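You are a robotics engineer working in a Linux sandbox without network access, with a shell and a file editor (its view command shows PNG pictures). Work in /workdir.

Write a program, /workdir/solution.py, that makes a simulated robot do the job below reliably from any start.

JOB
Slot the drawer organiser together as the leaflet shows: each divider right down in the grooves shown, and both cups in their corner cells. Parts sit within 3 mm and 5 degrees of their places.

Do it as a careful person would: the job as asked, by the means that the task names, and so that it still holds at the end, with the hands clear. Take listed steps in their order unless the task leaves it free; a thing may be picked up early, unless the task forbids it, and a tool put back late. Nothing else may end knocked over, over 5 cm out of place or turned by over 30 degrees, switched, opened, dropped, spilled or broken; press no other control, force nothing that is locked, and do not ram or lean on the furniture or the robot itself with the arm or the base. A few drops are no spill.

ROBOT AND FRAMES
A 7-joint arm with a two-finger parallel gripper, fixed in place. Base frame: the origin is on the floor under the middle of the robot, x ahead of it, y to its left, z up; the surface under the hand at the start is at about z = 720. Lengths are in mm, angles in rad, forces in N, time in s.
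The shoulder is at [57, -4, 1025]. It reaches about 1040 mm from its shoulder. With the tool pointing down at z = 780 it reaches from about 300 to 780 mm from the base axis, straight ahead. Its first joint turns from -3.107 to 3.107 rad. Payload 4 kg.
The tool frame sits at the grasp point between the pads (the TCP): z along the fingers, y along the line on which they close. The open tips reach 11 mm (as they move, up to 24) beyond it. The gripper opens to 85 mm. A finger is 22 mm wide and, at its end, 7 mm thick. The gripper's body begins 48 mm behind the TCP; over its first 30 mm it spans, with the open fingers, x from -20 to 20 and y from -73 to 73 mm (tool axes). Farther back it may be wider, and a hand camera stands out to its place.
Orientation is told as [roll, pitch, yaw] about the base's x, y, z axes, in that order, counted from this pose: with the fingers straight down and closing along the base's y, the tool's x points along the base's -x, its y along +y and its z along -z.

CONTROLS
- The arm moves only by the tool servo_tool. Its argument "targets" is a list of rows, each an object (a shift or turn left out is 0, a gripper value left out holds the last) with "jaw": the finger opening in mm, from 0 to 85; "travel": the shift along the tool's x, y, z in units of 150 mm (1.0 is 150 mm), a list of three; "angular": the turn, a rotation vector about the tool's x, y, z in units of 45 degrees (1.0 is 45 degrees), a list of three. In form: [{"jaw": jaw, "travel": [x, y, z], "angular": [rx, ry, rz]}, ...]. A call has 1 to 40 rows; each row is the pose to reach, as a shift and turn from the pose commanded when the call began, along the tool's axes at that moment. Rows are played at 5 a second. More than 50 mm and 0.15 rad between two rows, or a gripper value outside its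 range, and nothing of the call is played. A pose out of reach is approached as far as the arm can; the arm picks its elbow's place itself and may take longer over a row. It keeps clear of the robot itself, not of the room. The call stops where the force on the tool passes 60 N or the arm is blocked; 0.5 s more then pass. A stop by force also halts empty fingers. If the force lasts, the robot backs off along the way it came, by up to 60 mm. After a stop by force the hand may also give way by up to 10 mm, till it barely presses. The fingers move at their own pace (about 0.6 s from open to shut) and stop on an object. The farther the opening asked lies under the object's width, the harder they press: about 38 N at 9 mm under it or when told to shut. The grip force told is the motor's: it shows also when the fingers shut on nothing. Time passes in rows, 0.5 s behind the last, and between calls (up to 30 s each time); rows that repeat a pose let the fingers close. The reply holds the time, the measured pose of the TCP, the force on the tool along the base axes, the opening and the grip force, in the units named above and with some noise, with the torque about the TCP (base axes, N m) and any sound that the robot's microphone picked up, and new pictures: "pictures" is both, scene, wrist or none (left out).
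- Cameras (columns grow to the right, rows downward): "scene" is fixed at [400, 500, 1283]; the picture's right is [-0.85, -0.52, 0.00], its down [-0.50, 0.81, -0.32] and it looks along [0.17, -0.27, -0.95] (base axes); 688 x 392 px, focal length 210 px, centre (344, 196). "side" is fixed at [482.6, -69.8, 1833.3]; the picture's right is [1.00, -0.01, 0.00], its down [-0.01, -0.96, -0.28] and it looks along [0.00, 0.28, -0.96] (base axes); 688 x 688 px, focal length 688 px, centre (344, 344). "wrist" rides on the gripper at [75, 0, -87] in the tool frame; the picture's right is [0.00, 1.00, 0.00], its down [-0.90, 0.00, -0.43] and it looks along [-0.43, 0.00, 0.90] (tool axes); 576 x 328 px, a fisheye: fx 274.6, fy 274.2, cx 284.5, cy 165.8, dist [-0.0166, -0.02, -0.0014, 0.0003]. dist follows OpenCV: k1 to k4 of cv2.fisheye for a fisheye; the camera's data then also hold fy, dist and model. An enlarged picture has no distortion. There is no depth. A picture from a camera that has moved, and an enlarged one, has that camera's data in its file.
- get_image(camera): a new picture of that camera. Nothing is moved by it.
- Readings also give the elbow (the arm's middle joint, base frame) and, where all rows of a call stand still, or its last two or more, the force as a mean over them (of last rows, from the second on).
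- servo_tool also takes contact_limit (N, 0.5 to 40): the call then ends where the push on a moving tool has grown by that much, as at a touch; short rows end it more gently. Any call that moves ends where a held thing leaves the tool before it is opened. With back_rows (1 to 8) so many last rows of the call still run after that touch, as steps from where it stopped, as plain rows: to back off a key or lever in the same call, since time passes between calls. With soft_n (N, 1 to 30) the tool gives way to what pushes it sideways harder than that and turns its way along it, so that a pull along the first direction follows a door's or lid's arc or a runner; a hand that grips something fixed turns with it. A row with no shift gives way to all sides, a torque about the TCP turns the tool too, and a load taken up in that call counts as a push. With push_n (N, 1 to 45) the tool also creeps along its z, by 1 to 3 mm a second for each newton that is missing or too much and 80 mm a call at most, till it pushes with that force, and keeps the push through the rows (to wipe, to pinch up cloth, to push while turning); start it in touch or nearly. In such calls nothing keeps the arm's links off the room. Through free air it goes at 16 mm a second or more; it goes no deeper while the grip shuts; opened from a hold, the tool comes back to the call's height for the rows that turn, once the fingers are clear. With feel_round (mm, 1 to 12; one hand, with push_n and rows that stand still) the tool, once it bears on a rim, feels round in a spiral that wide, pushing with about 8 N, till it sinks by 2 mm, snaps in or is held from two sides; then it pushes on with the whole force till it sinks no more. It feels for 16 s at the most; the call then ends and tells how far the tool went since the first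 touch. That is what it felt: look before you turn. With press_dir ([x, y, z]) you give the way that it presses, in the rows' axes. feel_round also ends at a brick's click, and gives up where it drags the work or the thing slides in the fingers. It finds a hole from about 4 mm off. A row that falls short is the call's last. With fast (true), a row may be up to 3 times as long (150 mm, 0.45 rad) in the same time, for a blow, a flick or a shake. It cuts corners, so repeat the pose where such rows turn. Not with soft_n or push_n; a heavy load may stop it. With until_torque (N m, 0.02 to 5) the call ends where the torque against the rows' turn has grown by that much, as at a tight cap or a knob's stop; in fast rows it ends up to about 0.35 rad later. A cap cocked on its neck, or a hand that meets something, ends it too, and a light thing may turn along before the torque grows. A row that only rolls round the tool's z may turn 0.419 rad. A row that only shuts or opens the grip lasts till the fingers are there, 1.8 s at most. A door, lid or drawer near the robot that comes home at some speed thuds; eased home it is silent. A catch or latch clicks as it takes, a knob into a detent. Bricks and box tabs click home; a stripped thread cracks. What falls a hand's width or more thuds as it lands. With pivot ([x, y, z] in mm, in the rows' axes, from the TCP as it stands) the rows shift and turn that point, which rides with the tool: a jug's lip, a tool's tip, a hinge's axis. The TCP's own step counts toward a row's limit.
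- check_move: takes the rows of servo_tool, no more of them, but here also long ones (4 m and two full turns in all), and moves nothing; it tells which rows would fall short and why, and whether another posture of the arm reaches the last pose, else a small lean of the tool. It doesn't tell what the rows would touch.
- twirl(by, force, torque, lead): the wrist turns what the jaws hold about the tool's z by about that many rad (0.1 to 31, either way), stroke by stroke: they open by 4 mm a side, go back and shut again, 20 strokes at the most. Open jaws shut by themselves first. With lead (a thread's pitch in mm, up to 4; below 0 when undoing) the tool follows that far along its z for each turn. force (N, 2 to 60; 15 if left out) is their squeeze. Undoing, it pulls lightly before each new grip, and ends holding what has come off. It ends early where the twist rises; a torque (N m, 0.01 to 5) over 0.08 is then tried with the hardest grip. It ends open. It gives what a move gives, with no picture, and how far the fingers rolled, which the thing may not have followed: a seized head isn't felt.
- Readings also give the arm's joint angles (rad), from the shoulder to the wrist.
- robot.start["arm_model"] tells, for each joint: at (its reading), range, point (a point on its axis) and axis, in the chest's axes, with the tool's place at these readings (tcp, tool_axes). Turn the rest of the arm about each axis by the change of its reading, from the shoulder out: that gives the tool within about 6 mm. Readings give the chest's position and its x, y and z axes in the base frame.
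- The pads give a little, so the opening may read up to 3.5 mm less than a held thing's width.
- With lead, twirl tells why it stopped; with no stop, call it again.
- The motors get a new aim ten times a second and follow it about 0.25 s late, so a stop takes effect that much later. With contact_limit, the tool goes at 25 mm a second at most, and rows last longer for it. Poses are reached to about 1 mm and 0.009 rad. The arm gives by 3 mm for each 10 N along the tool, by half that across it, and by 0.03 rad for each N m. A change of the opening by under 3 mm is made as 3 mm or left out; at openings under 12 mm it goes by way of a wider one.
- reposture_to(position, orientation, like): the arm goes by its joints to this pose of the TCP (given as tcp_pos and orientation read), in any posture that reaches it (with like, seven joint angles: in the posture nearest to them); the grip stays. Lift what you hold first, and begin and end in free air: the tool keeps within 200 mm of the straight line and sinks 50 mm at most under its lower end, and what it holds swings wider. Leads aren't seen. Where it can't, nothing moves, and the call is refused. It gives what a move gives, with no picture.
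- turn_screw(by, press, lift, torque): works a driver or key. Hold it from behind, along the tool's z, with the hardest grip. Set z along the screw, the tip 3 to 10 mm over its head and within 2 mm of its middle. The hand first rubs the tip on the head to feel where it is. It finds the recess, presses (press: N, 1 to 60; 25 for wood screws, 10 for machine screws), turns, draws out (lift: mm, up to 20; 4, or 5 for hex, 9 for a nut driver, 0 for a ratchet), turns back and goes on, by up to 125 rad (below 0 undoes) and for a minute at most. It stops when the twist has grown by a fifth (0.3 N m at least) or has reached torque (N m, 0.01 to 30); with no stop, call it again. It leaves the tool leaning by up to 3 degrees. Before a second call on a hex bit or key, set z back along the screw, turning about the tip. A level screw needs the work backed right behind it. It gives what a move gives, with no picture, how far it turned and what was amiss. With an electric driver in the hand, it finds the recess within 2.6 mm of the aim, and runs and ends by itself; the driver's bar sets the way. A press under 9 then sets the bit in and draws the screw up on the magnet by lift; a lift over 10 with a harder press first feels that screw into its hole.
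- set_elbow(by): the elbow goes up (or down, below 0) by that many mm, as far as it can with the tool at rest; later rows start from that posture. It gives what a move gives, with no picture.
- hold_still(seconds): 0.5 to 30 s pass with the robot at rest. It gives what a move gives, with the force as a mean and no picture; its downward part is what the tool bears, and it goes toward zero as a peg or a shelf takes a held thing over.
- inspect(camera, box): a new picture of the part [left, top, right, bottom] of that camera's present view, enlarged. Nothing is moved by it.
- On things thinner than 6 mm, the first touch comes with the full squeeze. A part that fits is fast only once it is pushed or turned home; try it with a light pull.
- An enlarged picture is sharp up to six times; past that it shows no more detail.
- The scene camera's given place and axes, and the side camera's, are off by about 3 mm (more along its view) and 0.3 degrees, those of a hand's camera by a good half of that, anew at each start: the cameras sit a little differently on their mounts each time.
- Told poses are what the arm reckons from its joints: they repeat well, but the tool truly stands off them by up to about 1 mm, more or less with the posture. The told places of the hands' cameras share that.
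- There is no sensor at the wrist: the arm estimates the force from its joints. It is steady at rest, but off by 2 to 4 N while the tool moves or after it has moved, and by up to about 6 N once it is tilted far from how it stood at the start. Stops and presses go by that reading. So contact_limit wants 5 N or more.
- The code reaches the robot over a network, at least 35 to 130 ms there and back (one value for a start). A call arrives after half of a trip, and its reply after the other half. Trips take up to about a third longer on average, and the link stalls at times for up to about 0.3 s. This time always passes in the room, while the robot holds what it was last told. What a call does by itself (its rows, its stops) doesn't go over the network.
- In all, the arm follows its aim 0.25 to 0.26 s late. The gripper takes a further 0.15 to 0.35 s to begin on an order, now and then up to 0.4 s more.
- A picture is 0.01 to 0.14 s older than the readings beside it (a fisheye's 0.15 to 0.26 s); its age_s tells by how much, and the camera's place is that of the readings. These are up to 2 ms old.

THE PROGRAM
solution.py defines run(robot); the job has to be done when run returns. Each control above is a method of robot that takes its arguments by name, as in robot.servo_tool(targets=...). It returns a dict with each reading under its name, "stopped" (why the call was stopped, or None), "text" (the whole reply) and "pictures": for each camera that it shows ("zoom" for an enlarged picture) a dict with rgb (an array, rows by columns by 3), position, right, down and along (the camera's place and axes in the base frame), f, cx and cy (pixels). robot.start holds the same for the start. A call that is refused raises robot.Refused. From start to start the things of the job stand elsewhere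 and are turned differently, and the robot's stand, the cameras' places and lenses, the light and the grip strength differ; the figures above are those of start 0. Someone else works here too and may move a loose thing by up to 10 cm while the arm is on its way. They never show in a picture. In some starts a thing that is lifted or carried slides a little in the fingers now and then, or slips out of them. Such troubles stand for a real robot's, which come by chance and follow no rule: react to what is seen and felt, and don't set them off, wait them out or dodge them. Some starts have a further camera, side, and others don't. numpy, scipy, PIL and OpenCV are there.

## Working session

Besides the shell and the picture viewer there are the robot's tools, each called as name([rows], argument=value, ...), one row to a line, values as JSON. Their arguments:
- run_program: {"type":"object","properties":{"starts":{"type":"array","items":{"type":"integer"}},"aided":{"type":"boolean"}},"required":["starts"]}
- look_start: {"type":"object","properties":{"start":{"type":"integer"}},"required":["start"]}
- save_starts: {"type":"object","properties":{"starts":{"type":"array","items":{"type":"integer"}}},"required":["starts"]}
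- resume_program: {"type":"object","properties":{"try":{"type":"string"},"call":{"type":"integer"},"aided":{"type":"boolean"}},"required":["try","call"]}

Start 0 reads:
clock: 0.0
tcp_pos: [448.7, 63.2, 1080.5]
orientation: [0.0, 0.0, 0.0]
wrist_force: [0.0, 0.0, 0.0]
moment: [0.0, 0.0, 0.0]
finger_gap: 85.3
grip_force: 0.1
joint angles: [-0.668, 0.44, -1.255, 1.497, 0.417, 1.504, 2.557]
elbow: [189.9, -115.1, 1408.1]
chest position: [-0.1, -0.0, 1024.9]
chest axes: [[1.0, 0.0, 0.0], [0.0, 1.0, 0.0], [0.0, 0.0, 1.0]]
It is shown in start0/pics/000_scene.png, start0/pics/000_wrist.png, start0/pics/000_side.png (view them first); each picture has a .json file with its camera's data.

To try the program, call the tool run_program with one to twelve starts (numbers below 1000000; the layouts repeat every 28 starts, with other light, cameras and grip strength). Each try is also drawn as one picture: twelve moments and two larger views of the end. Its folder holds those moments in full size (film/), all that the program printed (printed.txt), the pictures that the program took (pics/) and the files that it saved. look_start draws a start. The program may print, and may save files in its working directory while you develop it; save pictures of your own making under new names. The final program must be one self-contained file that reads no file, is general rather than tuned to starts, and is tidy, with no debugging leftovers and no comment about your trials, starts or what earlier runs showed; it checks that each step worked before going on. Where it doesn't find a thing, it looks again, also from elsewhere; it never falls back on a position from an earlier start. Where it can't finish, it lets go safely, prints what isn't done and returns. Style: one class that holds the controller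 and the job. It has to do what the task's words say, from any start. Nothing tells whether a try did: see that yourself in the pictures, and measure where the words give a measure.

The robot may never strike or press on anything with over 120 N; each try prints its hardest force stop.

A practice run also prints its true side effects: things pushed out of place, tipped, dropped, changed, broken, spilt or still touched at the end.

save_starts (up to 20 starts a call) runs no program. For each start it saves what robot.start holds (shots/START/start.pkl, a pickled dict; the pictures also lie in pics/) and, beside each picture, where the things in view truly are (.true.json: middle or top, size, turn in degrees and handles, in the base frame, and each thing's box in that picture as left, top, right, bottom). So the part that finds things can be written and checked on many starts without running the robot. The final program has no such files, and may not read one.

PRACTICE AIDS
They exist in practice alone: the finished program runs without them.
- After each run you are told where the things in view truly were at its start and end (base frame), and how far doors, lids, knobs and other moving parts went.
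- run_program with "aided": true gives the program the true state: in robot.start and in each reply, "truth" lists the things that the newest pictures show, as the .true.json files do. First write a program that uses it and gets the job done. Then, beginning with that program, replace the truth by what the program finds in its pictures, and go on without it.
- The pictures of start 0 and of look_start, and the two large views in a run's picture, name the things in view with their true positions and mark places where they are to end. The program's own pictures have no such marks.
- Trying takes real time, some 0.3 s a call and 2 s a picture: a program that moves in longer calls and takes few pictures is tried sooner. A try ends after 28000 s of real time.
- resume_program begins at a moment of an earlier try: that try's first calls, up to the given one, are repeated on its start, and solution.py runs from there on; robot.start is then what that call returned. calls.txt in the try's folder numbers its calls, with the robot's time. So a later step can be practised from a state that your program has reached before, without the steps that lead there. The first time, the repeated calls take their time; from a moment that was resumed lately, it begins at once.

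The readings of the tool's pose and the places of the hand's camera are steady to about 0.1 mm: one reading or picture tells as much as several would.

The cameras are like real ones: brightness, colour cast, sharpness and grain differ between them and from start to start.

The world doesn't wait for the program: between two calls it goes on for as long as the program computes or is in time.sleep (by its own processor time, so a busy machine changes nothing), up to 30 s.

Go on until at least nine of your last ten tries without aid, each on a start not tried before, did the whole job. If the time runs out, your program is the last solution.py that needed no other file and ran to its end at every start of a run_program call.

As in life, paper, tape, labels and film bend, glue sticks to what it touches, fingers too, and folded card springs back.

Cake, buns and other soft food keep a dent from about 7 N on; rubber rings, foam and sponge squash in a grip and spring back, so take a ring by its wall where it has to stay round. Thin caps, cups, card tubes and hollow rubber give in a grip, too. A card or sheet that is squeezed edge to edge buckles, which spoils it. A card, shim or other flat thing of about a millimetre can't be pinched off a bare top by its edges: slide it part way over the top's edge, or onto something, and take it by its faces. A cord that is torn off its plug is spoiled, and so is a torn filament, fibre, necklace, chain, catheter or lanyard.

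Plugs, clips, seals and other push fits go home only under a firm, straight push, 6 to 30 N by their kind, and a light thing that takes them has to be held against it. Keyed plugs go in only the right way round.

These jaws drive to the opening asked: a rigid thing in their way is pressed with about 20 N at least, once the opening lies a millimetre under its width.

```bash
cd /workdir; ls -laR . | head -50; cat start0/pics/*.json; nproc; free -g
```

```text
.:
total 16
drwxr-xr-x  4 agent agent 4096 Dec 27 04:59 .
drwxr-xr-x 22 root  root  4096 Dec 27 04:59 ..
drwxr-xr-x  2 agent agent 4096 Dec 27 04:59 pics
drwxr-xr-x  3 agent agent 4096 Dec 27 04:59 start0

./pics:
total 8
drwxr-xr-x 2 agent agent 4096 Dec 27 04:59 .
drwxr-xr-x 4 agent agent 4096 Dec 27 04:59 ..

./start0:
total 12
drwxr-xr-x 3 agent agent 4096 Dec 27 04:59 .
drwxr-xr-x 4 agent agent 4096 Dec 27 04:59 ..
drwxr-xr-x 2 agent agent 4096 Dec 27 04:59 pics

./start0/pics:
total 1324
drwxr-xr-x 2 agent agent   4096 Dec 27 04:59 .
drwxr-xr-x 3 agent agent   4096 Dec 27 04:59 ..
-rw-r--r-- 1 agent agent    196 Jan  1  1970 000_scene.json
-rw-r--r-- 1 agent agent 385624 Jan  1  1970 000_scene.png
-rw-r--r-- 1 agent agent    193 Jan  1  1970 000_side.json
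-rw-r--r-- 1 agent agent 650856 Jan  1  1970 000_side.png
-rw-r--r-- 1 agent agent    268 Jan  1  1970 000_wrist.json
-rw-r--r-- 1 agent agent 291475 Jan  1  1970 000_wrist.png
{"position": [400.0, 500.0, 1283.0], "right": [-0.8515, -0.5243, 0.0], "down": [-0.4973, 0.8077, -0.3166], "along": [0.166, -0.2696, -0.9485], "f": 210.2, "cx": 344.0, "cy": 196.0, "age_s": 0.066}{"position": [482.6, -69.8, 1833.3], "right": [1.0, -0.0075, 0.0], "down": [-0.0072, -0.9588, -0.2841], "along": [0.0021, 0.2841, -0.9588], "f": 688.3, "cx": 344.0, "cy": 344.0, "age_s": 0.095}{"position": [373.8, 63.7, 1168.6], "right": [0.0004, 1.0, 0.0004], "down": [0.9021, -0.0005, 0.4316], "along": [0.4316, 0.0001, -0.9021], "f": 274.6, "cx": 284.5, "cy": 165.8, "fy": 274.2, "dist": [-0.0166, -0.02, -0.0014, 0.0003], "model": "fisheye", "age_s": 0.177}2
               total        used        free      shared  buff/cache   available
Mem:               3           0           3           0           0           3
Swap:              0           0           0
```

View /workdir/start0/pics/000_scene.png

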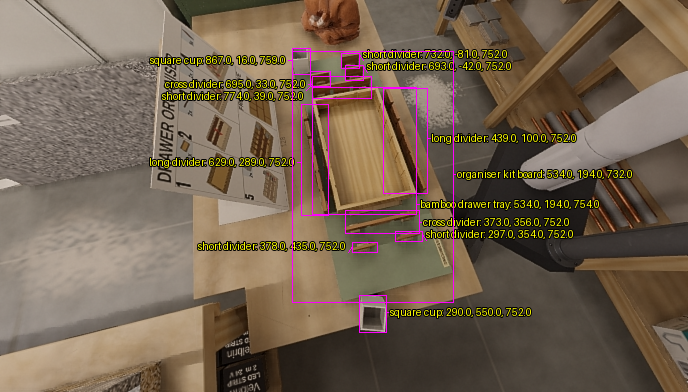

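View /workdir/start0/pics/000_wrist.png

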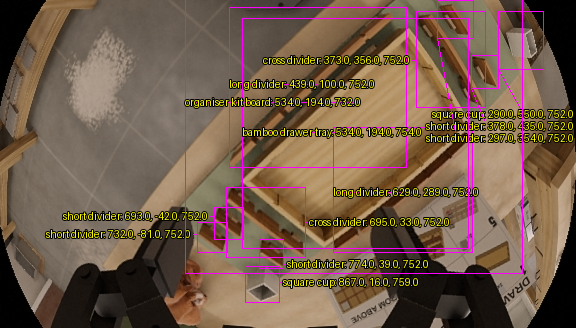

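View /workdir/start0/pics/000_side.png

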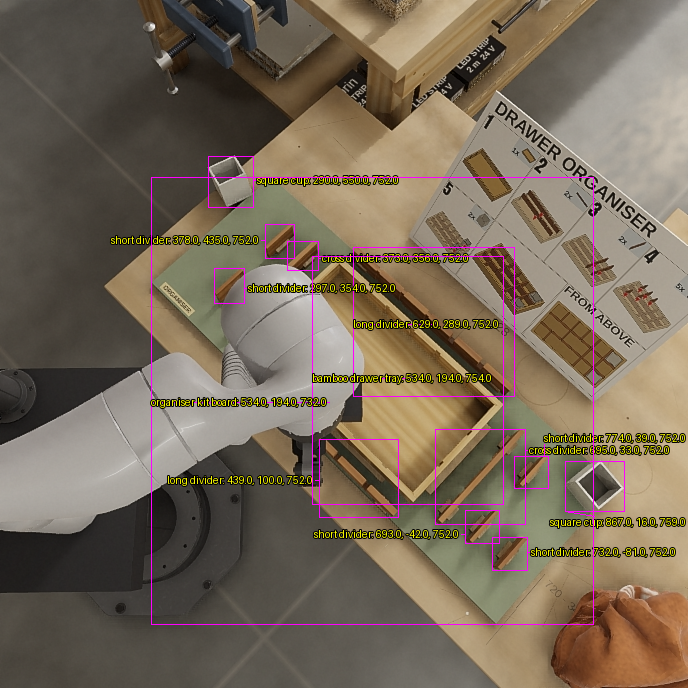

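save_starts(starts=[0,1,2,3,4,5,6,7,8,9,10,11,12,13])

```text
shots/0: start.pkl, pics/000_scene.true.json, pics/000_wrist.true.json, pics/000_side.true.json
shots/1: start.pkl, pics/000_scene.true.json, pics/000_wrist.true.json, pics/000_side.true.json
shots/2: start.pkl, pics/000_scene.true.json, pics/000_wrist.true.json, pics/000_side.true.json
shots/3: start.pkl, pics/000_scene.true.json, pics/000_wrist.true.json, pics/000_side.true.json
shots/4: start.pkl, pics/000_scene.true.json, pics/000_wrist.true.json, pics/000_side.true.json
shots/5: start.pkl, pics/000_scene.true.json, pics/000_wrist.true.json, pics/000_side.true.json
shots/6: start.pkl, pics/000_scene.true.json, pics/000_wrist.true.json, pics/000_side.true.json
shots/7: start.pkl, pics/000_scene.true.json, pics/000_wrist.true.json, pics/000_side.true.json
shots/8: start.pkl, pics/000_scene.true.json, pics/000_wrist.true.json, pics/000_side.true.json
shots/9: start.pkl, pics/000_scene.true.json, pics/000_wrist.true.json, pics/000_side.true.json
shots/10: start.pkl, pics/000_scene.true.json, pics/000_wrist.true.json, pics/000_side.true.json
shots/11: start.pkl, pics/000_scene.true.json, pics/000_wrist.true.json, pics/000_side.true.json
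shots/12: start.pkl, pics/000_scene.true.json, pics/000_wrist.true.json, pics/000_side.true.json
shots/13: start.pkl, pics/000_scene.true.json, pics/000_wrist.true.json, pics/000_side.true.json
```

look_start(start=1)

```text
clock: 0.0
tcp_pos: [471.0, -51.1, 1075.2]
orientation: [0.0, -0.002, -0.002]
wrist_force: [0.0, 0.0, 0.0]
moment: [0.0, 0.0, 0.0]
finger_gap: 85.2
grip_force: 0.1
joint angles: [2.128, -0.744, 1.447, 1.504, 0.745, 1.702, 2.538]
elbow: [216.9, -232.1, 1339.3]
chest position: [-0.0, 0.2, 1024.9]
chest axes: [[1.0, -0.0002, 0.0], [0.0002, 1.0, 0.0], [0.0, 0.0, 1.0]]
pictures: runs/002_start1/pics/000_scene.png, runs/002_start1/pics/000_wrist.png, runs/002_start1/pics/000_side.png
```

save_starts(starts=[14,15,16,17,18,19,20,21,22,23,24,25,26,27])

```text
shots/14: start.pkl, pics/000_scene.true.json, pics/000_wrist.true.json, pics/000_side.true.json
shots/15: start.pkl, pics/000_scene.true.json, pics/000_wrist.true.json, pics/000_side.true.json
shots/16: start.pkl, pics/000_scene.true.json, pics/000_wrist.true.json, pics/000_side.true.json
shots/17: start.pkl, pics/000_scene.true.json, pics/000_wrist.true.json, pics/000_side.true.json
shots/18: start.pkl, pics/000_scene.true.json, pics/000_wrist.true.json, pics/000_side.true.json
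shots/19: start.pkl, pics/000_scene.true.json, pics/000_wrist.true.json, pics/000_side.true.json
shots/20: start.pkl, pics/000_scene.true.json, pics/000_wrist.true.json, pics/000_side.true.json
shots/21: start.pkl, pics/000_scene.true.json, pics/000_wrist.true.json, pics/000_side.true.json
shots/22: start.pkl, pics/000_scene.true.json, pics/000_wrist.true.json, pics/000_side.true.json
shots/23: start.pkl, pics/000_scene.true.json, pics/000_wrist.true.json, pics/000_side.true.json
shots/24: start.pkl, pics/000_scene.true.json, pics/000_wrist.true.json, pics/000_side.true.json
shots/25: start.pkl, pics/000_scene.true.json, pics/000_wrist.true.json, pics/000_side.true.json
shots/26: start.pkl, pics/000_scene.true.json, pics/000_wrist.true.json, pics/000_side.true.json
shots/27: start.pkl, pics/000_scene.true.json, pics/000_wrist.true.json, pics/000_side.true.json
```

```bash
cd /workdir; ls shots/0 shots/0/pics; cat shots/0/pics/000_side.true.json; python3 -c "
import pickle
d=pickle.load(open('shots/0/start.pkl','rb'))
for k,v in d.items():
    if k=='pictures': print({a:{c:(e.shape if hasattr(e,'shape') else e) for c,e in b.items()} for a,b in v.items()})
    else: print(k,':',v)
"; python3 -V; pip list 2>/dev/null
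```

```text
shots/0:
pics
start.pkl

shots/0/pics:
000_scene.json
000_scene.png
000_scene.true.json
000_side.json
000_side.png
000_side.true.json
000_wrist.json
000_wrist.png
000_wrist.true.json
{"time_s": 0.0, "things": [{"name": "long divider", "centre": [439.0, 100.0, 752.0], "size": [345.0, 10.0, 40.0], "yaw": -45.0, "tilt": 0, "foot_top_z": [732.0, 772.0], "box": [319, 439, 398, 517]}, {"name": "cross divider", "centre": [373.0, 356.0, 752.0], "size": [8.0, 192.0, 40.0], "yaw": -45.0, "tilt": 0, "foot_top_z": [732.0, 772.0], "box": [287, 241, 318, 270]}, {"name": "square cup", "centre": [290.0, 550.0, 752.0], "size": [52.0, 52.0, 54.0], "yaw": -63.0, "tilt": 15, "foot_top_z": [720.0, 785.0], "box": [208, 156, 253, 207]}, {"name": "long divider", "centre": [629.0, 289.0, 752.0], "size": [345.0, 10.0, 40.0], "yaw": -45.0, "tilt": 0, "foot_top_z": [732.0, 772.0], "box": [353, 247, 514, 396]}, {"name": "cross divider", "centre": [695.0, 33.0, 752.0], "size": [8.0, 192.0, 40.0], "yaw": -45.0, "tilt": 0, "foot_top_z": [732.0, 772.0], "box": [435, 429, 525, 524]}, {"name": "square cup", "centre": [867.0, 16.0, 759.0], "size": [52.0, 52.0, 54.0], "yaw": 126.0, "tilt": 0, "foot_top_z": [732.0, 786.0], "box": [565, 461, 624, 511]}, {"name": "short divider", "centre": [378.0, 435.0, 752.0], "size": [6.0, 60.0, 40.0], "yaw": -45.0, "tilt": 0, "foot_top_z": [732.0, 772.0], "box": [265, 224, 294, 258]}, {"name": "short divider", "centre": [297.0, 354.0, 752.0], "size": [6.0, 60.0, 40.0], "yaw": -45.0, "tilt": 0, "foot_top_z": [732.0, 772.0], "box": [214, 268, 244, 303]}, {"name": "short divider", "centre": [774.0, 39.0, 752.0], "size": [6.0, 60.0, 40.0], "yaw": -45.0, "tilt": 0, "foot_top_z": [732.0, 772.0], "box": [514, 456, 548, 488]}, {"name": "short divider", "centre": [693.0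, -42.0, 752.0], "size": [6.0, 60.0, 40.0], "yaw": -45.0, "tilt": 0, "foot_top_z": [732.0, 772.0], "box": [465, 510, 499, 543]}, {"name": "short divider", "centre": [732.0, -81.0, 752.0], "size": [6.0, 60.0, 40.0], "yaw": -45.0, "tilt": 0, "foot_top_z": [732.0, 772.0], "box": [492, 537, 527, 570]}, {"name": "bamboo drawer tray", "centre": [534.0, 194.0, 754.0], "size": [360.0, 208.0, 45.0], "yaw": -45.0, "tilt": 0, "foot_top_z": [732.0, 777.0], "box": [312, 256, 503, 504]}, {"name": "organiser kit board", "centre": [534.0, 194.0, 732.0], "size": [780.0, 286.0, 24.0], "yaw": -45.0, "tilt": 0, "foot_top_z": [720.0, 744.0], "box": [151, 177, 593, 624]}]}stopped : None
text : clock: 0.0
tcp_pos: [448.7, 63.2, 1080.5]
orientation: [0.0, 0.0, 0.0]
wrist_force: [0.0, 0.0, 0.0]
moment: [0.0, 0.0, 0.0]
finger_gap: 85.3
grip_force: 0.1
joint angles: [-0.668, 0.44, -1.255, 1.497, 0.417, 1.504, 2.557]
elbow: [189.9, -115.1, 1408.1]
chest position: [-0.1, -0.0, 1024.9]
chest axes: [[1.0, 0.0, 0.0], [0.0, 1.0, 0.0], [0.0, 0.0, 1.0]]
clock : 0.0
tcp_pos : [448.7, 63.2, 1080.5]
orientation : [0.0, 0.0, 0.0]
wrist_force : [0.0, 0.0, 0.0]
moment : [0.0, 0.0, 0.0]
finger_gap : 85.3
grip_force : 0.1
joint angles : [-0.668, 0.44, -1.255, 1.497, 0.417, 1.504, 2.557]
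elbow : [189.9, -115.1, 1408.1]
chest position : [-0.1, -0.0, 1024.9]
chest axes : [[1.0, 0.0, 0.0], [0.0, 1.0, 0.0], [0.0, 0.0, 1.0]]
{'scene': {'position': (3,), 'right': (3,), 'down': (3,), 'along': (3,), 'f': 210.2, 'cx': 344.0, 'cy': 196.0, 'age_s': 0.066, 'rgb': (392, 688, 3)}, 'wrist': {'position': (3,), 'right': (3,), 'down': (3,), 'along': (3,), 'f': 274.6, 'cx': 284.5, 'cy': 165.8, 'fy': 274.2, 'dist': (4,), 'model': 'fisheye', 'age_s': 0.177, 'rgb': (328, 576, 3)}, 'side': {'position': (3,), 'right': (3,), 'down': (3,), 'along': (3,), 'f': 688.3, 'cx': 344.0, 'cy': 344.0, 'age_s': 0.095, 'rgb': (688, 688, 3)}}
arm_model : {'at': [-0.66846, 0.43982, -1.25472, 1.49714, 0.41748, 1.50482, 2.55656], 'range': [[-3.05433, 3.05433], [-2.19911, 2.19911], [-3.05433, 3.05433], [0.03491, 2.53073], [-3.05433, 3.05433], [-2.04204, 2.04204], [-3.05433, 3.05433]], 'point': [[60.0, 0.0, -128.4], [56.7, -4.2, 0.0], [123.0, -64.7, 190.4], [190.2, -115.3, 383.3], [360.6, 4.4, 372.3], [448.7, 62.9, 365.3], [448.6, 63.1, 197.9]], 'axis': [[0.0, 0.0, 1.0], [0.6198, 0.7847, 0.0], [-0.3341, 0.2639, -0.9049], [-0.4822, 0.777, 0.4046], [-0.8323, -0.5505, 0.0654], [-0.5517, 0.834, 0.0], [-0.0005, -0.0004, 1.0]], 'slides': [False, False, False, False, False, False, False], 'tcp': [448.7, 63.1, 55.8], 'tool_axes': [[-1.0, 0.0007, -0.0005], [0.0007, 1.0, 0.0004], [0.0005, 0.0004, -1.0]]}
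Python 3.13.15
```

View /workdir/runs/002_start1/pics/000_side.png

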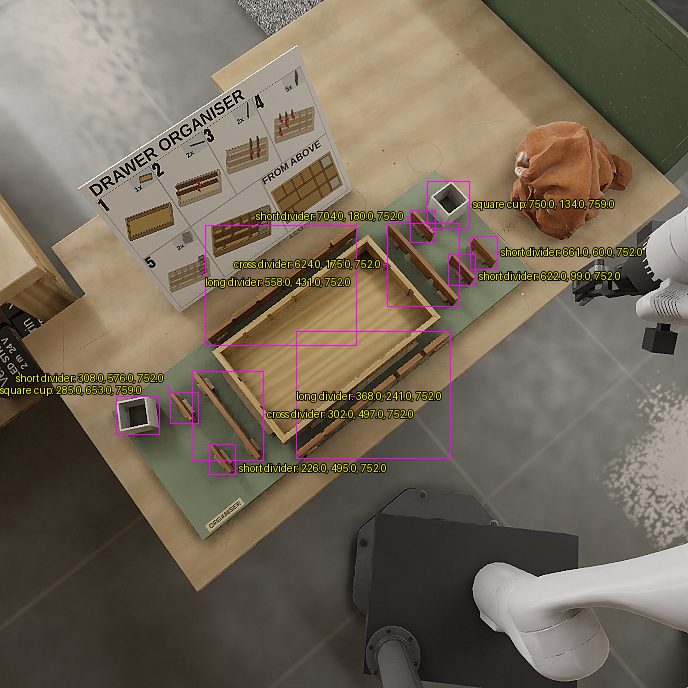

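```bash
cd /workdir; cat > lay.py <<'E'
import json,glob,pickle,numpy as np
for s in range(28):
    th={}
    for c in ['scene','wrist','side']:
        try: t=json.load(open(f'shots/{s}/pics/000_{c}.true.json'))['things']
        except Exception as e: continue
        for x in t: th[(x['name'],tuple(x['centre']))]=x
    d=pickle.load(open(f'shots/{s}/start.pkl','rb'))
    tr=[x for x in th.values() if 'tray' in x['name']]
    print('==',s,'tcp',d['tcp_pos'],'scene',d['pictures']['scene']['position'], 'cams',list(d['pictures']), 'chest', d['chest position'])
    if not tr: print('no tray',[k for k in th]); continue
    tr=tr[0]; a=np.radians(tr['yaw']); R=np.array([[np.cos(a),np.sin(a)],[-np.sin(a),np.cos(a)]])
    print('  tray',tr['centre'],tr['size'],tr['yaw'])
    for x in sorted(th.values(),key=lambda x:x['name']):
        if x is tr: continue
        p=R@(np.array(x['centre'][:2])-tr['centre'][:2])
        print('   ',x['name'],np.round(p),x['centre'][2],x['size'],(x['yaw']-tr['yaw']+180)%360-180,x['tilt'], 'r=%.0f'%np.hypot(*x['centre'][:2]))
E
python3 lay.py > lay.txt; head -120 lay.txt; grep -E '==|tray' lay.txt
```

```text
== 0 tcp [448.7, 63.2, 1080.5] scene [ 400.  500. 1283.] cams ['scene', 'wrist', 'side'] chest [-0.1, -0.0, 1024.9]
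  tray [534.0, 194.0, 754.0] [360.0, 208.0, 45.0] -45.0
    cross divider [-228.    1.] 752.0 [8.0, 192.0, 40.0] 0.0 0 r=516
    cross divider [228.  -0.] 752.0 [8.0, 192.0, 40.0] 0.0 0 r=696
    long divider [  -1. -134.] 752.0 [345.0, 10.0, 40.0] 0.0 0 r=450
    long divider [  0. 134.] 752.0 [345.0, 10.0, 40.0] 0.0 0 r=692
    organiser kit board [0. 0.] 732.0 [780.0, 286.0, 24.0] 0.0 0 r=568
    short divider [-281.   60.] 752.0 [6.0, 60.0, 40.0] 0.0 0 r=576
    short divider [-281.  -54.] 752.0 [6.0, 60.0, 40.0] 0.0 0 r=462
    short divider [279.  60.] 752.0 [6.0, 60.0, 40.0] 0.0 0 r=775
    short divider [279. -54.] 752.0 [6.0, 60.0, 40.0] 0.0 0 r=694
    short divider [334. -54.] 752.0 [6.0, 60.0, 40.0] 0.0 0 r=736
    square cup [-424.   79.] 752.0 [52.0, 52.0, 54.0] -18.0 15 r=622
    square cup [361. 110.] 759.0 [52.0, 52.0, 54.0] 171.0 0 r=867
== 1 tcp [471.0, -51.1, 1075.2] scene [ 220.   500.  1442.9] cams ['scene', 'wrist', 'side'] chest [-0.0, 0.2, 1024.9]
no tray [('long divider', (368.0, 241.0, 752.0)), ('cross divider', (302.0, 497.0, 752.0)), ('square cup', (285.0, 653.0, 759.0)), ('long divider', (558.0, 431.0, 752.0)), ('cross divider', (624.0, 175.0, 752.0)), ('square cup', (750.0, 134.0, 759.0)), ('short divider', (308.0, 576.0, 752.0)), ('short divider', (226.0, 495.0, 752.0)), ('short divider', (704.0, 180.0, 752.0)), ('short divider', (622.0, 99.0, 752.0)), ('short divider', (661.0, 60.0, 752.0))]
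== 2 tcp [491.9, 49.9, 1043.1] scene [  50.  500. 1443.] cams ['scene', 'wrist', 'side'] chest [0.2, 0.0, 1024.7]
  tray [499.0, 371.0, 754.0] [360.0, 208.0, 45.0] -45.0
    cross divider [-228.   -1.] 752.0 [8.0, 192.0, 40.0] 0.0 0 r=630
    cross divider [228.  -0.] 752.0 [8.0, 192.0, 40.0] 0.0 0 r=693
    long divider [  -0. -134.] 752.0 [345.0, 10.0, 40.0] 0.0 0 r=489
    long divider [ -1. 134.] 752.0 [345.0, 10.0, 40.0] 0.0 0 r=754
    short divider [-281.   60.] 752.0 [6.0, 60.0, 40.0] 0.0 0 r=702
    short divider [-280.  -55.] 752.0 [6.0, 60.0, 40.0] 0.0 0 r=591
    short divider [279.  60.] 752.0 [6.0, 60.0, 40.0] 0.0 0 r=770
    short divider [280. -55.] 752.0 [6.0, 60.0, 40.0] 0.0 0 r=672
    short divider [335. -55.] 752.0 [6.0, 60.0, 40.0] 0.0 0 r=703
    square cup [-416.   54.] 754.0 [52.0, 52.0, 54.0] 136.0 13 r=745
    square cup [344.  60.] 759.0 [52.0, 52.0, 54.0] 0.0 0 r=803
== 3 tcp [449.0, 100.3, 1088.3] scene [ 220.  500. 1443.] cams ['scene', 'wrist', 'side'] chest [-0.1, 0.1, 1024.9]
  tray [534.0, 336.0, 754.0] [360.0, 208.0, 45.0] -45.0
    cross divider [-228.    0.] 752.0 [8.0, 192.0, 40.0] 0.0 0 r=621
    cross divider [228.  -0.] 752.0 [8.0, 192.0, 40.0] 0.0 0 r=717
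    long divider [  -0. -134.] 752.0 [345.0, 10.0, 40.0] 0.0 0 r=501
    long divider [  1. 134.] 752.0 [345.0, 10.0, 40.0] 0.0 0 r=762
    organiser kit board [0. 0.] 732.0 [780.0, 286.0, 24.0] 0.0 0 r=631
    short divider [-280.   59.] 752.0 [6.0, 60.0, 40.0] 0.0 0 r=689
    short divider [-280.  -55.] 752.0 [6.0, 60.0, 40.0] 0.0 0 r=577
    short divider [280.  59.] 752.0 [6.0, 60.0, 40.0] 0.0 0 r=795
    short divider [280. -55.] 752.0 [6.0, 60.0, 40.0] 0.0 0 r=700
    short divider [335. -55.] 752.0 [6.0, 60.0, 40.0] 0.0 0 r=734
    square cup [-355.   71.] 759.0 [52.0, 52.0, 54.0] -34.0 0 r=719
    square cup [358.  61.] 759.0 [52.0, 52.0, 54.0] -23.0 0 r=840
== 4 tcp [117.7, 444.3, 1009.6] scene [ 220.  500. 1283.] cams ['scene', 'wrist', 'side'] chest [0.0, 0.1, 1025.0]
no tray [('long divider', (439.0, 241.0, 752.0)), ('cross divider', (373.0, 497.0, 752.0)), ('square cup', (349.0, 632.0, 759.0)), ('long divider', (629.0, 430.0, 752.0)), ('cross divider', (695.0, 175.0, 752.0)), ('square cup', (860.0, 126.0, 759.0)), ('short divider', (378.0, 576.0, 752.0)), ('short divider', (297.0, 495.0, 752.0)), ('short divider', (774.0, 180.0, 752.0)), ('short divider', (693.0, 99.0, 752.0)), ('short divider', (732.0, 60.0, 752.0))]
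== 5 tcp [459.3, -4.1, 1028.8] scene [ 220.  500. 1443.] cams ['scene', 'wrist', 'side'] chest [-0.1, -0.0, 1025.0]
no tray [('long divider', (404.0, 276.0, 752.0)), ('cross divider', (337.0, 532.0, 752.0)), ('square cup', (313.0, 672.0, 759.0)), ('long divider', (593.0, 466.0, 752.0)), ('cross divider', (660.0, 210.0, 752.0)), ('square cup', (818.0, 152.0, 759.0)), ('short divider', (343.0, 612.0, 752.0)), ('short divider', (262.0, 530.0, 752.0)), ('short divider', (739.0, 216.0, 752.0)), ('short divider', (658.0, 134.0, 752.0)), ('short divider', (697.0, 95.0, 752.0))]
== 6 tcp [254.1, 389.3, 1077.9] scene [ 400.  650. 1443.] cams ['scene', 'wrist', 'side'] chest [0.1, -0.0, 1024.8]
no tray [('long divider', (474.0, 135.0, 752.0)), ('cross divider', (408.0, 391.0, 752.0)), ('square cup', (355.0, 554.0, 759.0)), ('long divider', (664.0, 324.0, 752.0)), ('cross divider', (730.0, 68.0, 752.0)), ('square cup', (933.0, -4.0, 752.0)), ('short divider', (414.0, 470.0, 752.0)), ('short divider', (332.0, 389.0, 752.0)), ('short divider', (810.0, 74.0, 752.0)), ('short divider', (728.0, -7.0, 752.0)), ('short divider', (767.0, -46.0, 752.0))]
== 7 tcp [348.7, 297.5, 1012.5] scene [ 400.  650. 1443.] cams ['scene', 'wrist', 'side'] chest [0.0, 0.0, 1024.8]
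  tray [499.0, 371.0, 754.0] [360.0, 208.0, 45.0] -45.0
    cross divider [-228.   -1.] 752.0 [8.0, 192.0, 40.0] 0.0 0 r=630
    cross divider [228.  -0.] 752.0 [8.0, 192.0, 40.0] 0.0 0 r=693
    long divider [  -0. -134.] 752.0 [345.0, 10.0, 40.0] 0.0 0 r=489
    long divider [ -1. 134.] 752.0 [345.0, 10.0, 40.0] 0.0 0 r=754
    organiser kit board [0. 0.] 732.0 [780.0, 286.0, 24.0] 0.0 0 r=622
    short divider [-281.   60.] 752.0 [6.0, 60.0, 40.0] 0.0 0 r=702
    short divider [-280.  -55.] 752.0 [6.0, 60.0, 40.0] 0.0 0 r=591
    short divider [279.  60.] 752.0 [6.0, 60.0, 40.0] 0.0 0 r=770
    short divider [280. -55.] 752.0 [6.0, 60.0, 40.0] 0.0 0 r=672
    short divider [335. -55.] 752.0 [6.0, 60.0, 40.0] 0.0 0 r=703
    square cup [-387.   54.] 759.0 [52.0, 52.0, 54.0] 143.0 0 r=732
    square cup [417. 120.] 753.0 [52.0, 52.0, 54.0] -164.0 18 r=894
== 8 tcp [469.6, -8.8, 1035.2] scene [ 220.  500. 1443.] cams ['scene', 'wrist', 'side'] chest [0.0, 0.0, 1024.8]
  tray [499.0, 300.0, 754.0] [360.0, 208.0, 45.0] -45.0
    cross divider [-229.    0.] 752.0 [8.0, 192.0, 40.0] 0.0 0 r=572
    cross divider [228.  -0.] 752.0 [8.0, 192.0, 40.0] 0.0 0 r=674
    long divider [  -1. -134.] 752.0 [345.0, 10.0, 40.0] 0.0 0 r=453
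    long divider [ -1. 134.] 752.0 [345.0, 10.0, 40.0] 0.0 0 r=713
    organiser kit board [0. 0.] 732.0 [780.0, 286.0, 24.0] 0.0 0 r=582
    short divider [-281.   60.] 752.0 [6.0, 60.0, 40.0] 0.0 0 r=641
    short divider [-281.  -54.] 752.0 [6.0, 60.0, 40.0] 0.0 0 r=529
    short divider [279.  60.] 752.0 [6.0, 60.0, 40.0] 0.0 0 r=753
    short divider [280. -55.] 752.0 [6.0, 60.0, 40.0] 0.0 0 r=661
    short divider [334. -54.] 752.0 [6.0, 60.0, 40.0] 0.0 0 r=697
    square cup [-352.  109.] 759.0 [52.0, 52.0, 54.0] 9.0 0 r=706
    square cup [388.  94.] 759.0 [52.0, 52.0, 54.0] -96.0 0 r=845
== 9 tcp [519.2, -160.5, 1008.5] scene [  50.  500. 1443.] cams ['scene', 'wrist', 'side'] chest [0.0, 0.0, 1024.8]
no tray [('long divider', (368.0, 170.0, 752.0)), ('cross divider', (302.0, 426.0, 752.0)), ('square cup', (224.0, 608.0, 754.0)), ('long divider', (587.0, 379.0, 740.0)), ('cross divider', (624.0, 104.0, 752.0)), ('square cup', (779.0, 66.0, 759.0)), ('short divider', (308.0, 506.0, 752.0)), ('short divider', (226.0, 424.0, 752.0)), ('short divider', (704.0, 109.0, 752.0)), ('short divider', (622.0, 28.0, 752.0)), ('short divider', (661.0, -11.0, 752.0)), ('orange t-shirt', (830.0, -156.0, 764.0))]
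== 10 tcp [172.4, 426.4, 1084.7] scene [ 400.   650.  1442.9] cams ['scene', 'wrist', 'side'] chest [0.0, 0.1, 1024.7]
no tray [('long divider', (368.0, 241.0, 752.0)), ('cross divider', (302.0, 497.0, 752.0)), ('square cup', (245.0, 711.0, 747.0)), ('long divider', (558.0, 431.0, 752.0)), ('cross divider', (624.0, 175.0, 752.0)), ('square cup', (750.0, 134.0, 759.0)), ('short divider', (308.0, 576.0, 752.0)), ('short divider', (226.0, 495.0, 752.0)), ('short divider', (704.0, 180.0, 752.0)), ('short divider', (622.0, 99.0, 752.0)), ('short divider', (661.0, 60.0, 752.0))]
== 11 tcp [258.2, 380.7, 1035.6] scene [ 400.  650. 1443.] cams ['scene', 'wrist', 'side'] chest [-0.0, -0.0, 1024.8]
  tray [569.0, 301.0, 754.0] [360.0, 208.0, 45.0] -45.0
    cross divider [-228.    0.] 752.0 [8.0, 192.0, 40.0] 0.0 0 r=616
    cross divider [228.  -1.] 752.0 [8.0, 192.0, 40.0] 0.0 0 r=743
    long divider [  -0. -134.] 752.0 [345.0, 10.0, 40.0] 0.0 0 r=517
    long divider [  1. 134.] 752.0 [345.0, 10.0, 40.0] 0.0 0 r=773
    organiser kit board [0. 0.] 732.0 [780.0, 286.0, 24.0] 0.0 0 r=644
    short divider [-279.   60.] 752.0 [6.0, 60.0, 40.0] 0.0 0 r=681
    short divider [-280.  -55.] 752.0 [6.0, 60.0, 40.0] 0.0 0 r=567
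    short divider [281.  60.] 752.0 [6.0, 60.0, 40.0] 0.0 0 r=823
    short divider [280. -55.] 752.0 [6.0, 60.0, 40.0] 0.0 0 r=731
    short divider [335. -55.] 752.0 [6.0, 60.0, 40.0] 0.0 0 r=767
    square cup [-359.  119.] 759.0 [52.0, 52.0, 54.0] 5.0 0 r=753
    square cup [419. 106.] 753.0 [52.0, 52.0, 54.0] -174.0 16 r=943
== 12 tcp [422.7, 182.1, 1076.5] scene [  50. -500. 1283.] cams ['scene', 'wrist', 'side'] chest [-0.1, 0.0, 1024.8]
  tray [534.0, 194.0, 754.0] [360.0, 208.0, 45.0] -45.0
    cross divider [-228.    1.] 752.0 [8.0, 192.0, 40.0] 0.0 0 r=516
    cross divider [228.  -0.] 752.0 [8.0, 192.0, 40.0] 0.0 0 r=696
    long divider [  -1. -134.] 752.0 [345.0, 10.0, 40.0] 0.0 0 r=450
    long divider [  0. 134.] 752.0 [345.0, 10.0, 40.0] 0.0 0 r=692
    organiser kit board [0. 0.] 732.0 [780.0, 286.0, 24.0] 0.0 0 r=568
    short divider [-281.   60.] 752.0 [6.0, 60.0, 40.0] 0.0 0 r=576
    short divider [-280.  -55.] 752.0 [6.0, 60.0, 40.0] 0.0 0 r=461
    short divider [279.  60.] 752.0 [6.0, 60.0, 40.0] 0.0 0 r=775
    short divider [280. -55.] 752.0 [6.0, 60.0, 40.0] 0.0 0 r=694
    short divider [334. -54.] 752.0 [6.0, 60.0, 40.0] 0.0 0 r=736
    square cup [-412.   81.] 754.0 [52.0, 52.0, 54.0] 173.0 20 r=620
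    square cup [360. 118.] 759.0 [52.0, 52.0, 54.0] 65.0 0 r=872
== 13 tcp [465.4, 280.6, 1018.9] scene [ 220. -500. 1443.] cams ['scene', 'wrist', 'side'] chest [0.0, 0.0, 1024.9]
  tray [428.0, 300.0, 754.0] [360.0, 208.0, 45.0] -45.0
    cross divider [-228.    1.] 752.0 [8.0, 192.0, 40.0] 0.0 0 r=534
    cross divider [228.  -0.] 752.0 [8.0, 192.0, 40.0] 0.0 0 r=605
    long divider [  -1. -134.] 752.0 [345.0, 10.0, 40.0] 0.0 0 r=392
    long divider [  0. 134.] 752.0 [345.0, 10.0, 40.0] 0.0 0 r=655
    organiser kit board [0. 0.] 732.0 [780.0, 286.0, 24.0] 0.0 0 r=523
    organiser leaflet [  4. 344.] 853.0 [420.0, 193.0, 265.0] -7.0 0 r=864
    short divider [-281.   60.] 752.0 [6.0, 60.0, 40.0] 0.0 0 r=606
    short divider [-281.  -54.] 752.0 [6.0, 60.0, 40.0] 0.0 0 r=498
    short divider [279.  60.] 752.0 [6.0, 60.0, 40.0] 0.0 0 r=684
== 0 tcp [448.7, 63.2, 1080.5] scene [ 400.  500. 1283.] cams ['scene', 'wrist', 'side'] chest [-0.1, -0.0, 1024.9]
  tray [534.0, 194.0, 754.0] [360.0, 208.0, 45.0] -45.0
== 1 tcp [471.0, -51.1, 1075.2] scene [ 220.   500.  1442.9] cams ['scene', 'wrist', 'side'] chest [-0.0, 0.2, 1024.9]
no tray [('long divider', (368.0, 241.0, 752.0)), ('cross divider', (302.0, 497.0, 752.0)), ('square cup', (285.0, 653.0, 759.0)), ('long divider', (558.0, 431.0, 752.0)), ('cross divider', (624.0, 175.0, 752.0)), ('square cup', (750.0, 134.0, 759.0)), ('short divider', (308.0, 576.0, 752.0)), ('short divider', (226.0, 495.0, 752.0)), ('short divider', (704.0, 180.0, 752.0)), ('short divider', (622.0, 99.0, 752.0)), ('short divider', (661.0, 60.0, 752.0))]
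== 2 tcp [491.9, 49.9, 1043.1] scene [  50.  500. 1443.] cams ['scene', 'wrist', 'side'] chest [0.2, 0.0, 1024.7]
  tray [499.0, 371.0, 754.0] [360.0, 208.0, 45.0] -45.0
== 3 tcp [449.0, 100.3, 1088.3] scene [ 220.  500. 1443.] cams ['scene', 'wrist', 'side'] chest [-0.1, 0.1, 1024.9]
  tray [534.0, 336.0, 754.0] [360.0, 208.0, 45.0] -45.0
== 4 tcp [117.7, 444.3, 1009.6] scene [ 220.  500. 1283.] cams ['scene', 'wrist', 'side'] chest [0.0, 0.1, 1025.0]
no tray [('long divider', (439.0, 241.0, 752.0)), ('cross divider', (373.0, 497.0, 752.0)), ('square cup', (349.0, 632.0, 759.0)), ('long divider', (629.0, 430.0, 752.0)), ('cross divider', (695.0, 175.0, 752.0)), ('square cup', (860.0, 126.0, 759.0)), ('short divider', (378.0, 576.0, 752.0)), ('short divider', (297.0, 495.0, 752.0)), ('short divider', (774.0, 180.0, 752.0)), ('short divider', (693.0, 99.0, 752.0)), ('short divider', (732.0, 60.0, 752.0))]
== 5 tcp [459.3, -4.1, 1028.8] scene [ 220.  500. 1443.] cams ['scene', 'wrist', 'side'] chest [-0.1, -0.0, 1025.0]
no tray [('long divider', (404.0, 276.0, 752.0)), ('cross divider', (337.0, 532.0, 752.0)), ('square cup', (313.0, 672.0, 759.0)), ('long divider', (593.0, 466.0, 752.0)), ('cross divider', (660.0, 210.0, 752.0)), ('square cup', (818.0, 152.0, 759.0)), ('short divider', (343.0, 612.0, 752.0)), ('short divider', (262.0, 530.0, 752.0)), ('short divider', (739.0, 216.0, 752.0)), ('short divider', (658.0, 134.0, 752.0)), ('short divider', (697.0, 95.0, 752.0))]
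== 6 tcp [254.1, 389.3, 1077.9] scene [ 400.  650. 1443.] cams ['scene', 'wrist', 'side'] chest [0.1, -0.0, 1024.8]
no tray [('long divider', (474.0, 135.0, 752.0)), ('cross divider', (408.0, 391.0, 752.0)), ('square cup', (355.0, 554.0, 759.0)), ('long divider', (664.0, 324.0, 752.0)), ('cross divider', (730.0, 68.0, 752.0)), ('square cup', (933.0, -4.0, 752.0)), ('short divider', (414.0, 470.0, 752.0)), ('short divider', (332.0, 389.0, 752.0)), ('short divider', (810.0, 74.0, 752.0)), ('short divider', (728.0, -7.0, 752.0)), ('short divider', (767.0, -46.0, 752.0))]
== 7 tcp [348.7, 297.5, 1012.5] scene [ 400.  650. 1443.] cams ['scene', 'wrist', 'side'] chest [0.0, 0.0, 1024.8]
  tray [499.0, 371.0, 754.0] [360.0, 208.0, 45.0] -45.0
== 8 tcp [469.6, -8.8, 1035.2] scene [ 220.  500. 1443.] cams ['scene', 'wrist', 'side'] chest [0.0, 0.0, 1024.8]
  tray [499.0, 300.0, 754.0] [360.0, 208.0, 45.0] -45.0
== 9 tcp [519.2, -160.5, 1008.5] scene [  50.  500. 1443.] cams ['scene', 'wrist', 'side'] chest [0.0, 0.0, 1024.8]
no tray [('long divider', (368.0, 170.0, 752.0)), ('cross divider', (302.0, 426.0, 752.0)), ('square cup', (224.0, 608.0, 754.0)), ('long divider', (587.0, 379.0, 740.0)), ('cross divider', (624.0, 104.0, 752.0)), ('square cup', (779.0, 66.0, 759.0)), ('short divider', (308.0, 506.0, 752.0)), ('short divider', (226.0, 424.0, 752.0)), ('short divider', (704.0, 109.0, 752.0)), ('short divider', (622.0, 28.0, 752.0)), ('short divider', (661.0, -11.0, 752.0)), ('orange t-shirt', (830.0, -156.0, 764.0))]
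== 10 tcp [172.4, 426.4, 1084.7] scene [ 400.   650.  1442.9] cams ['scene', 'wrist', 'side'] chest [0.0, 0.1, 1024.7]
no tray [('long divider', (368.0, 241.0, 752.0)), ('cross divider', (302.0, 497.0, 752.0)), ('square cup', (245.0, 711.0, 747.0)), ('long divider', (558.0, 431.0, 752.0)), ('cross divider', (624.0, 175.0, 752.0)), ('square cup', (750.0, 134.0, 759.0)), ('short divider', (308.0, 576.0, 752.0)), ('short divider', (226.0, 495.0, 752.0)), ('short divider', (704.0, 180.0, 752.0)), ('short divider', (622.0, 99.0, 752.0)), ('short divider', (661.0, 60.0, 752.0))]
== 11 tcp [258.2, 380.7, 1035.6] scene [ 400.  650. 1443.] cams ['scene', 'wrist', 'side'] chest [-0.0, -0.0, 1024.8]
  tray [569.0, 301.0, 754.0] [360.0, 208.0, 45.0] -45.0
== 12 tcp [422.7, 182.1, 1076.5] scene [  50. -500. 1283.] cams ['scene', 'wrist', 'side'] chest [-0.1, 0.0, 1024.8]
  tray [534.0, 194.0, 754.0] [360.0, 208.0, 45.0] -45.0
== 13 tcp [465.4, 280.6, 1018.9] scene [ 220. -500. 1443.] cams ['scene', 'wrist', 'side'] chest [0.0, 0.0, 1024.9]
  tray [428.0, 300.0, 754.0] [360.0, 208.0, 45.0] -45.0
== 14 tcp [454.8, 66.3, 1022.4] scene [ 400.  650. 1443.] cams ['scene', 'wrist', 'side'] chest [0.0, 0.0, 1024.8]
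  tray [534.0, 336.0, 754.0] [360.0, 208.0, 45.0] -45.0
== 15 tcp [509.2, -177.2, 1030.7] scene [ 400.  650. 1443.] cams ['scene', 'wrist', 'side'] chest [0.1, 0.1, 1024.8]
no tray [('long divider', (475.0, 206.0, 752.0)), ('cross divider', (408.0, 462.0, 752.0)), ('square cup', (353.0, 607.0, 759.0)), ('long divider', (664.0, 395.0, 752.0)), ('cross divider', (730.0, 139.0, 752.0)), ('square cup', (934.0, 78.0, 754.0)), ('short divider', (414.0, 541.0, 752.0)), ('short divider', (332.0, 460.0, 752.0)), ('short divider', (810.0, 145.0, 752.0)), ('short divider', (728.0, 63.0, 752.0)), ('short divider', (767.0, 25.0, 752.0))]
== 16 tcp [331.9, 356.6, 1069.8] scene [ 400.  650. 1443.] cams ['scene', 'wrist', 'side'] chest [-0.1, -0.1, 1024.8]
  tray [463.0, 406.0, 754.0] [360.0, 208.0, 45.0] -45.0
== 17 tcp [444.2, 118.1, 1062.5] scene [ 220. -500. 1443.] cams ['scene', 'wrist', 'side'] chest [-0.1, -0.1, 1024.8]
  tray [499.0, 371.0, 754.0] [360.0, 208.0, 45.0] -45.0
== 18 tcp [368.5, 275.1, 1009.4] scene [ 400.  500. 1443.] cams ['scene', 'wrist', 'side'] chest [-0.1, -0.1, 1024.9]
  tray [569.0, 300.0, 754.0] [360.0, 208.0, 45.0] -45.0
== 19 tcp [519.7, -84.3, 992.4] scene [ 220.  500. 1443.] cams ['scene', 'wrist', 'side'] chest [0.0, 0.1, 1024.9]
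  tray [534.0, 265.0, 754.0] [360.0, 208.0, 45.0] -45.0Traceback (most recent call last):
  File "/workdir/lay.py", line 17, in <module>
    print('   ',x['name'],np.round(p),x['centre'][2],x['size'],(x['yaw']-tr['yaw']+180)%360-180,x['tilt'], 'r=%.0f'%np.hypot(*x['centre'][:2]))
                                                     ~^^^^^^^^
KeyError: 'size'
```

```bash
cd /workdir; mkdir -p v; python3 -c "
from PIL import Image
for k,rng in enumerate([range(0,12),range(12,24),range(24,28)]):
    W=Image.new('RGB',(688*3,392*4))
    for i,s in enumerate(rng):
        W.paste(Image.open(f'shots/{s}/pics/000_scene.png'),(688*(i%3),392*(i//3)))
    W.save(f'v/scene{k}.png')
for k,rng in enumerate([range(0,12),range(12,24),range(24,28)]):
    W=Image.new('RGB',(576*3,328*4))
    for i,s in enumerate(rng):
        W.paste(Image.open(f'shots/{s}/pics/000_wrist.png'),(576*(i%3),328*(i//3)))
    W.save(f'v/wrist{k}.png')
im=Image.open('shots/0/pics/000_side.png').crop((400,80,688,410)).resize((288*4,330*4),Image.LANCZOS); im.save('v/leaf0.png')
"
```

```text
(no output)
```

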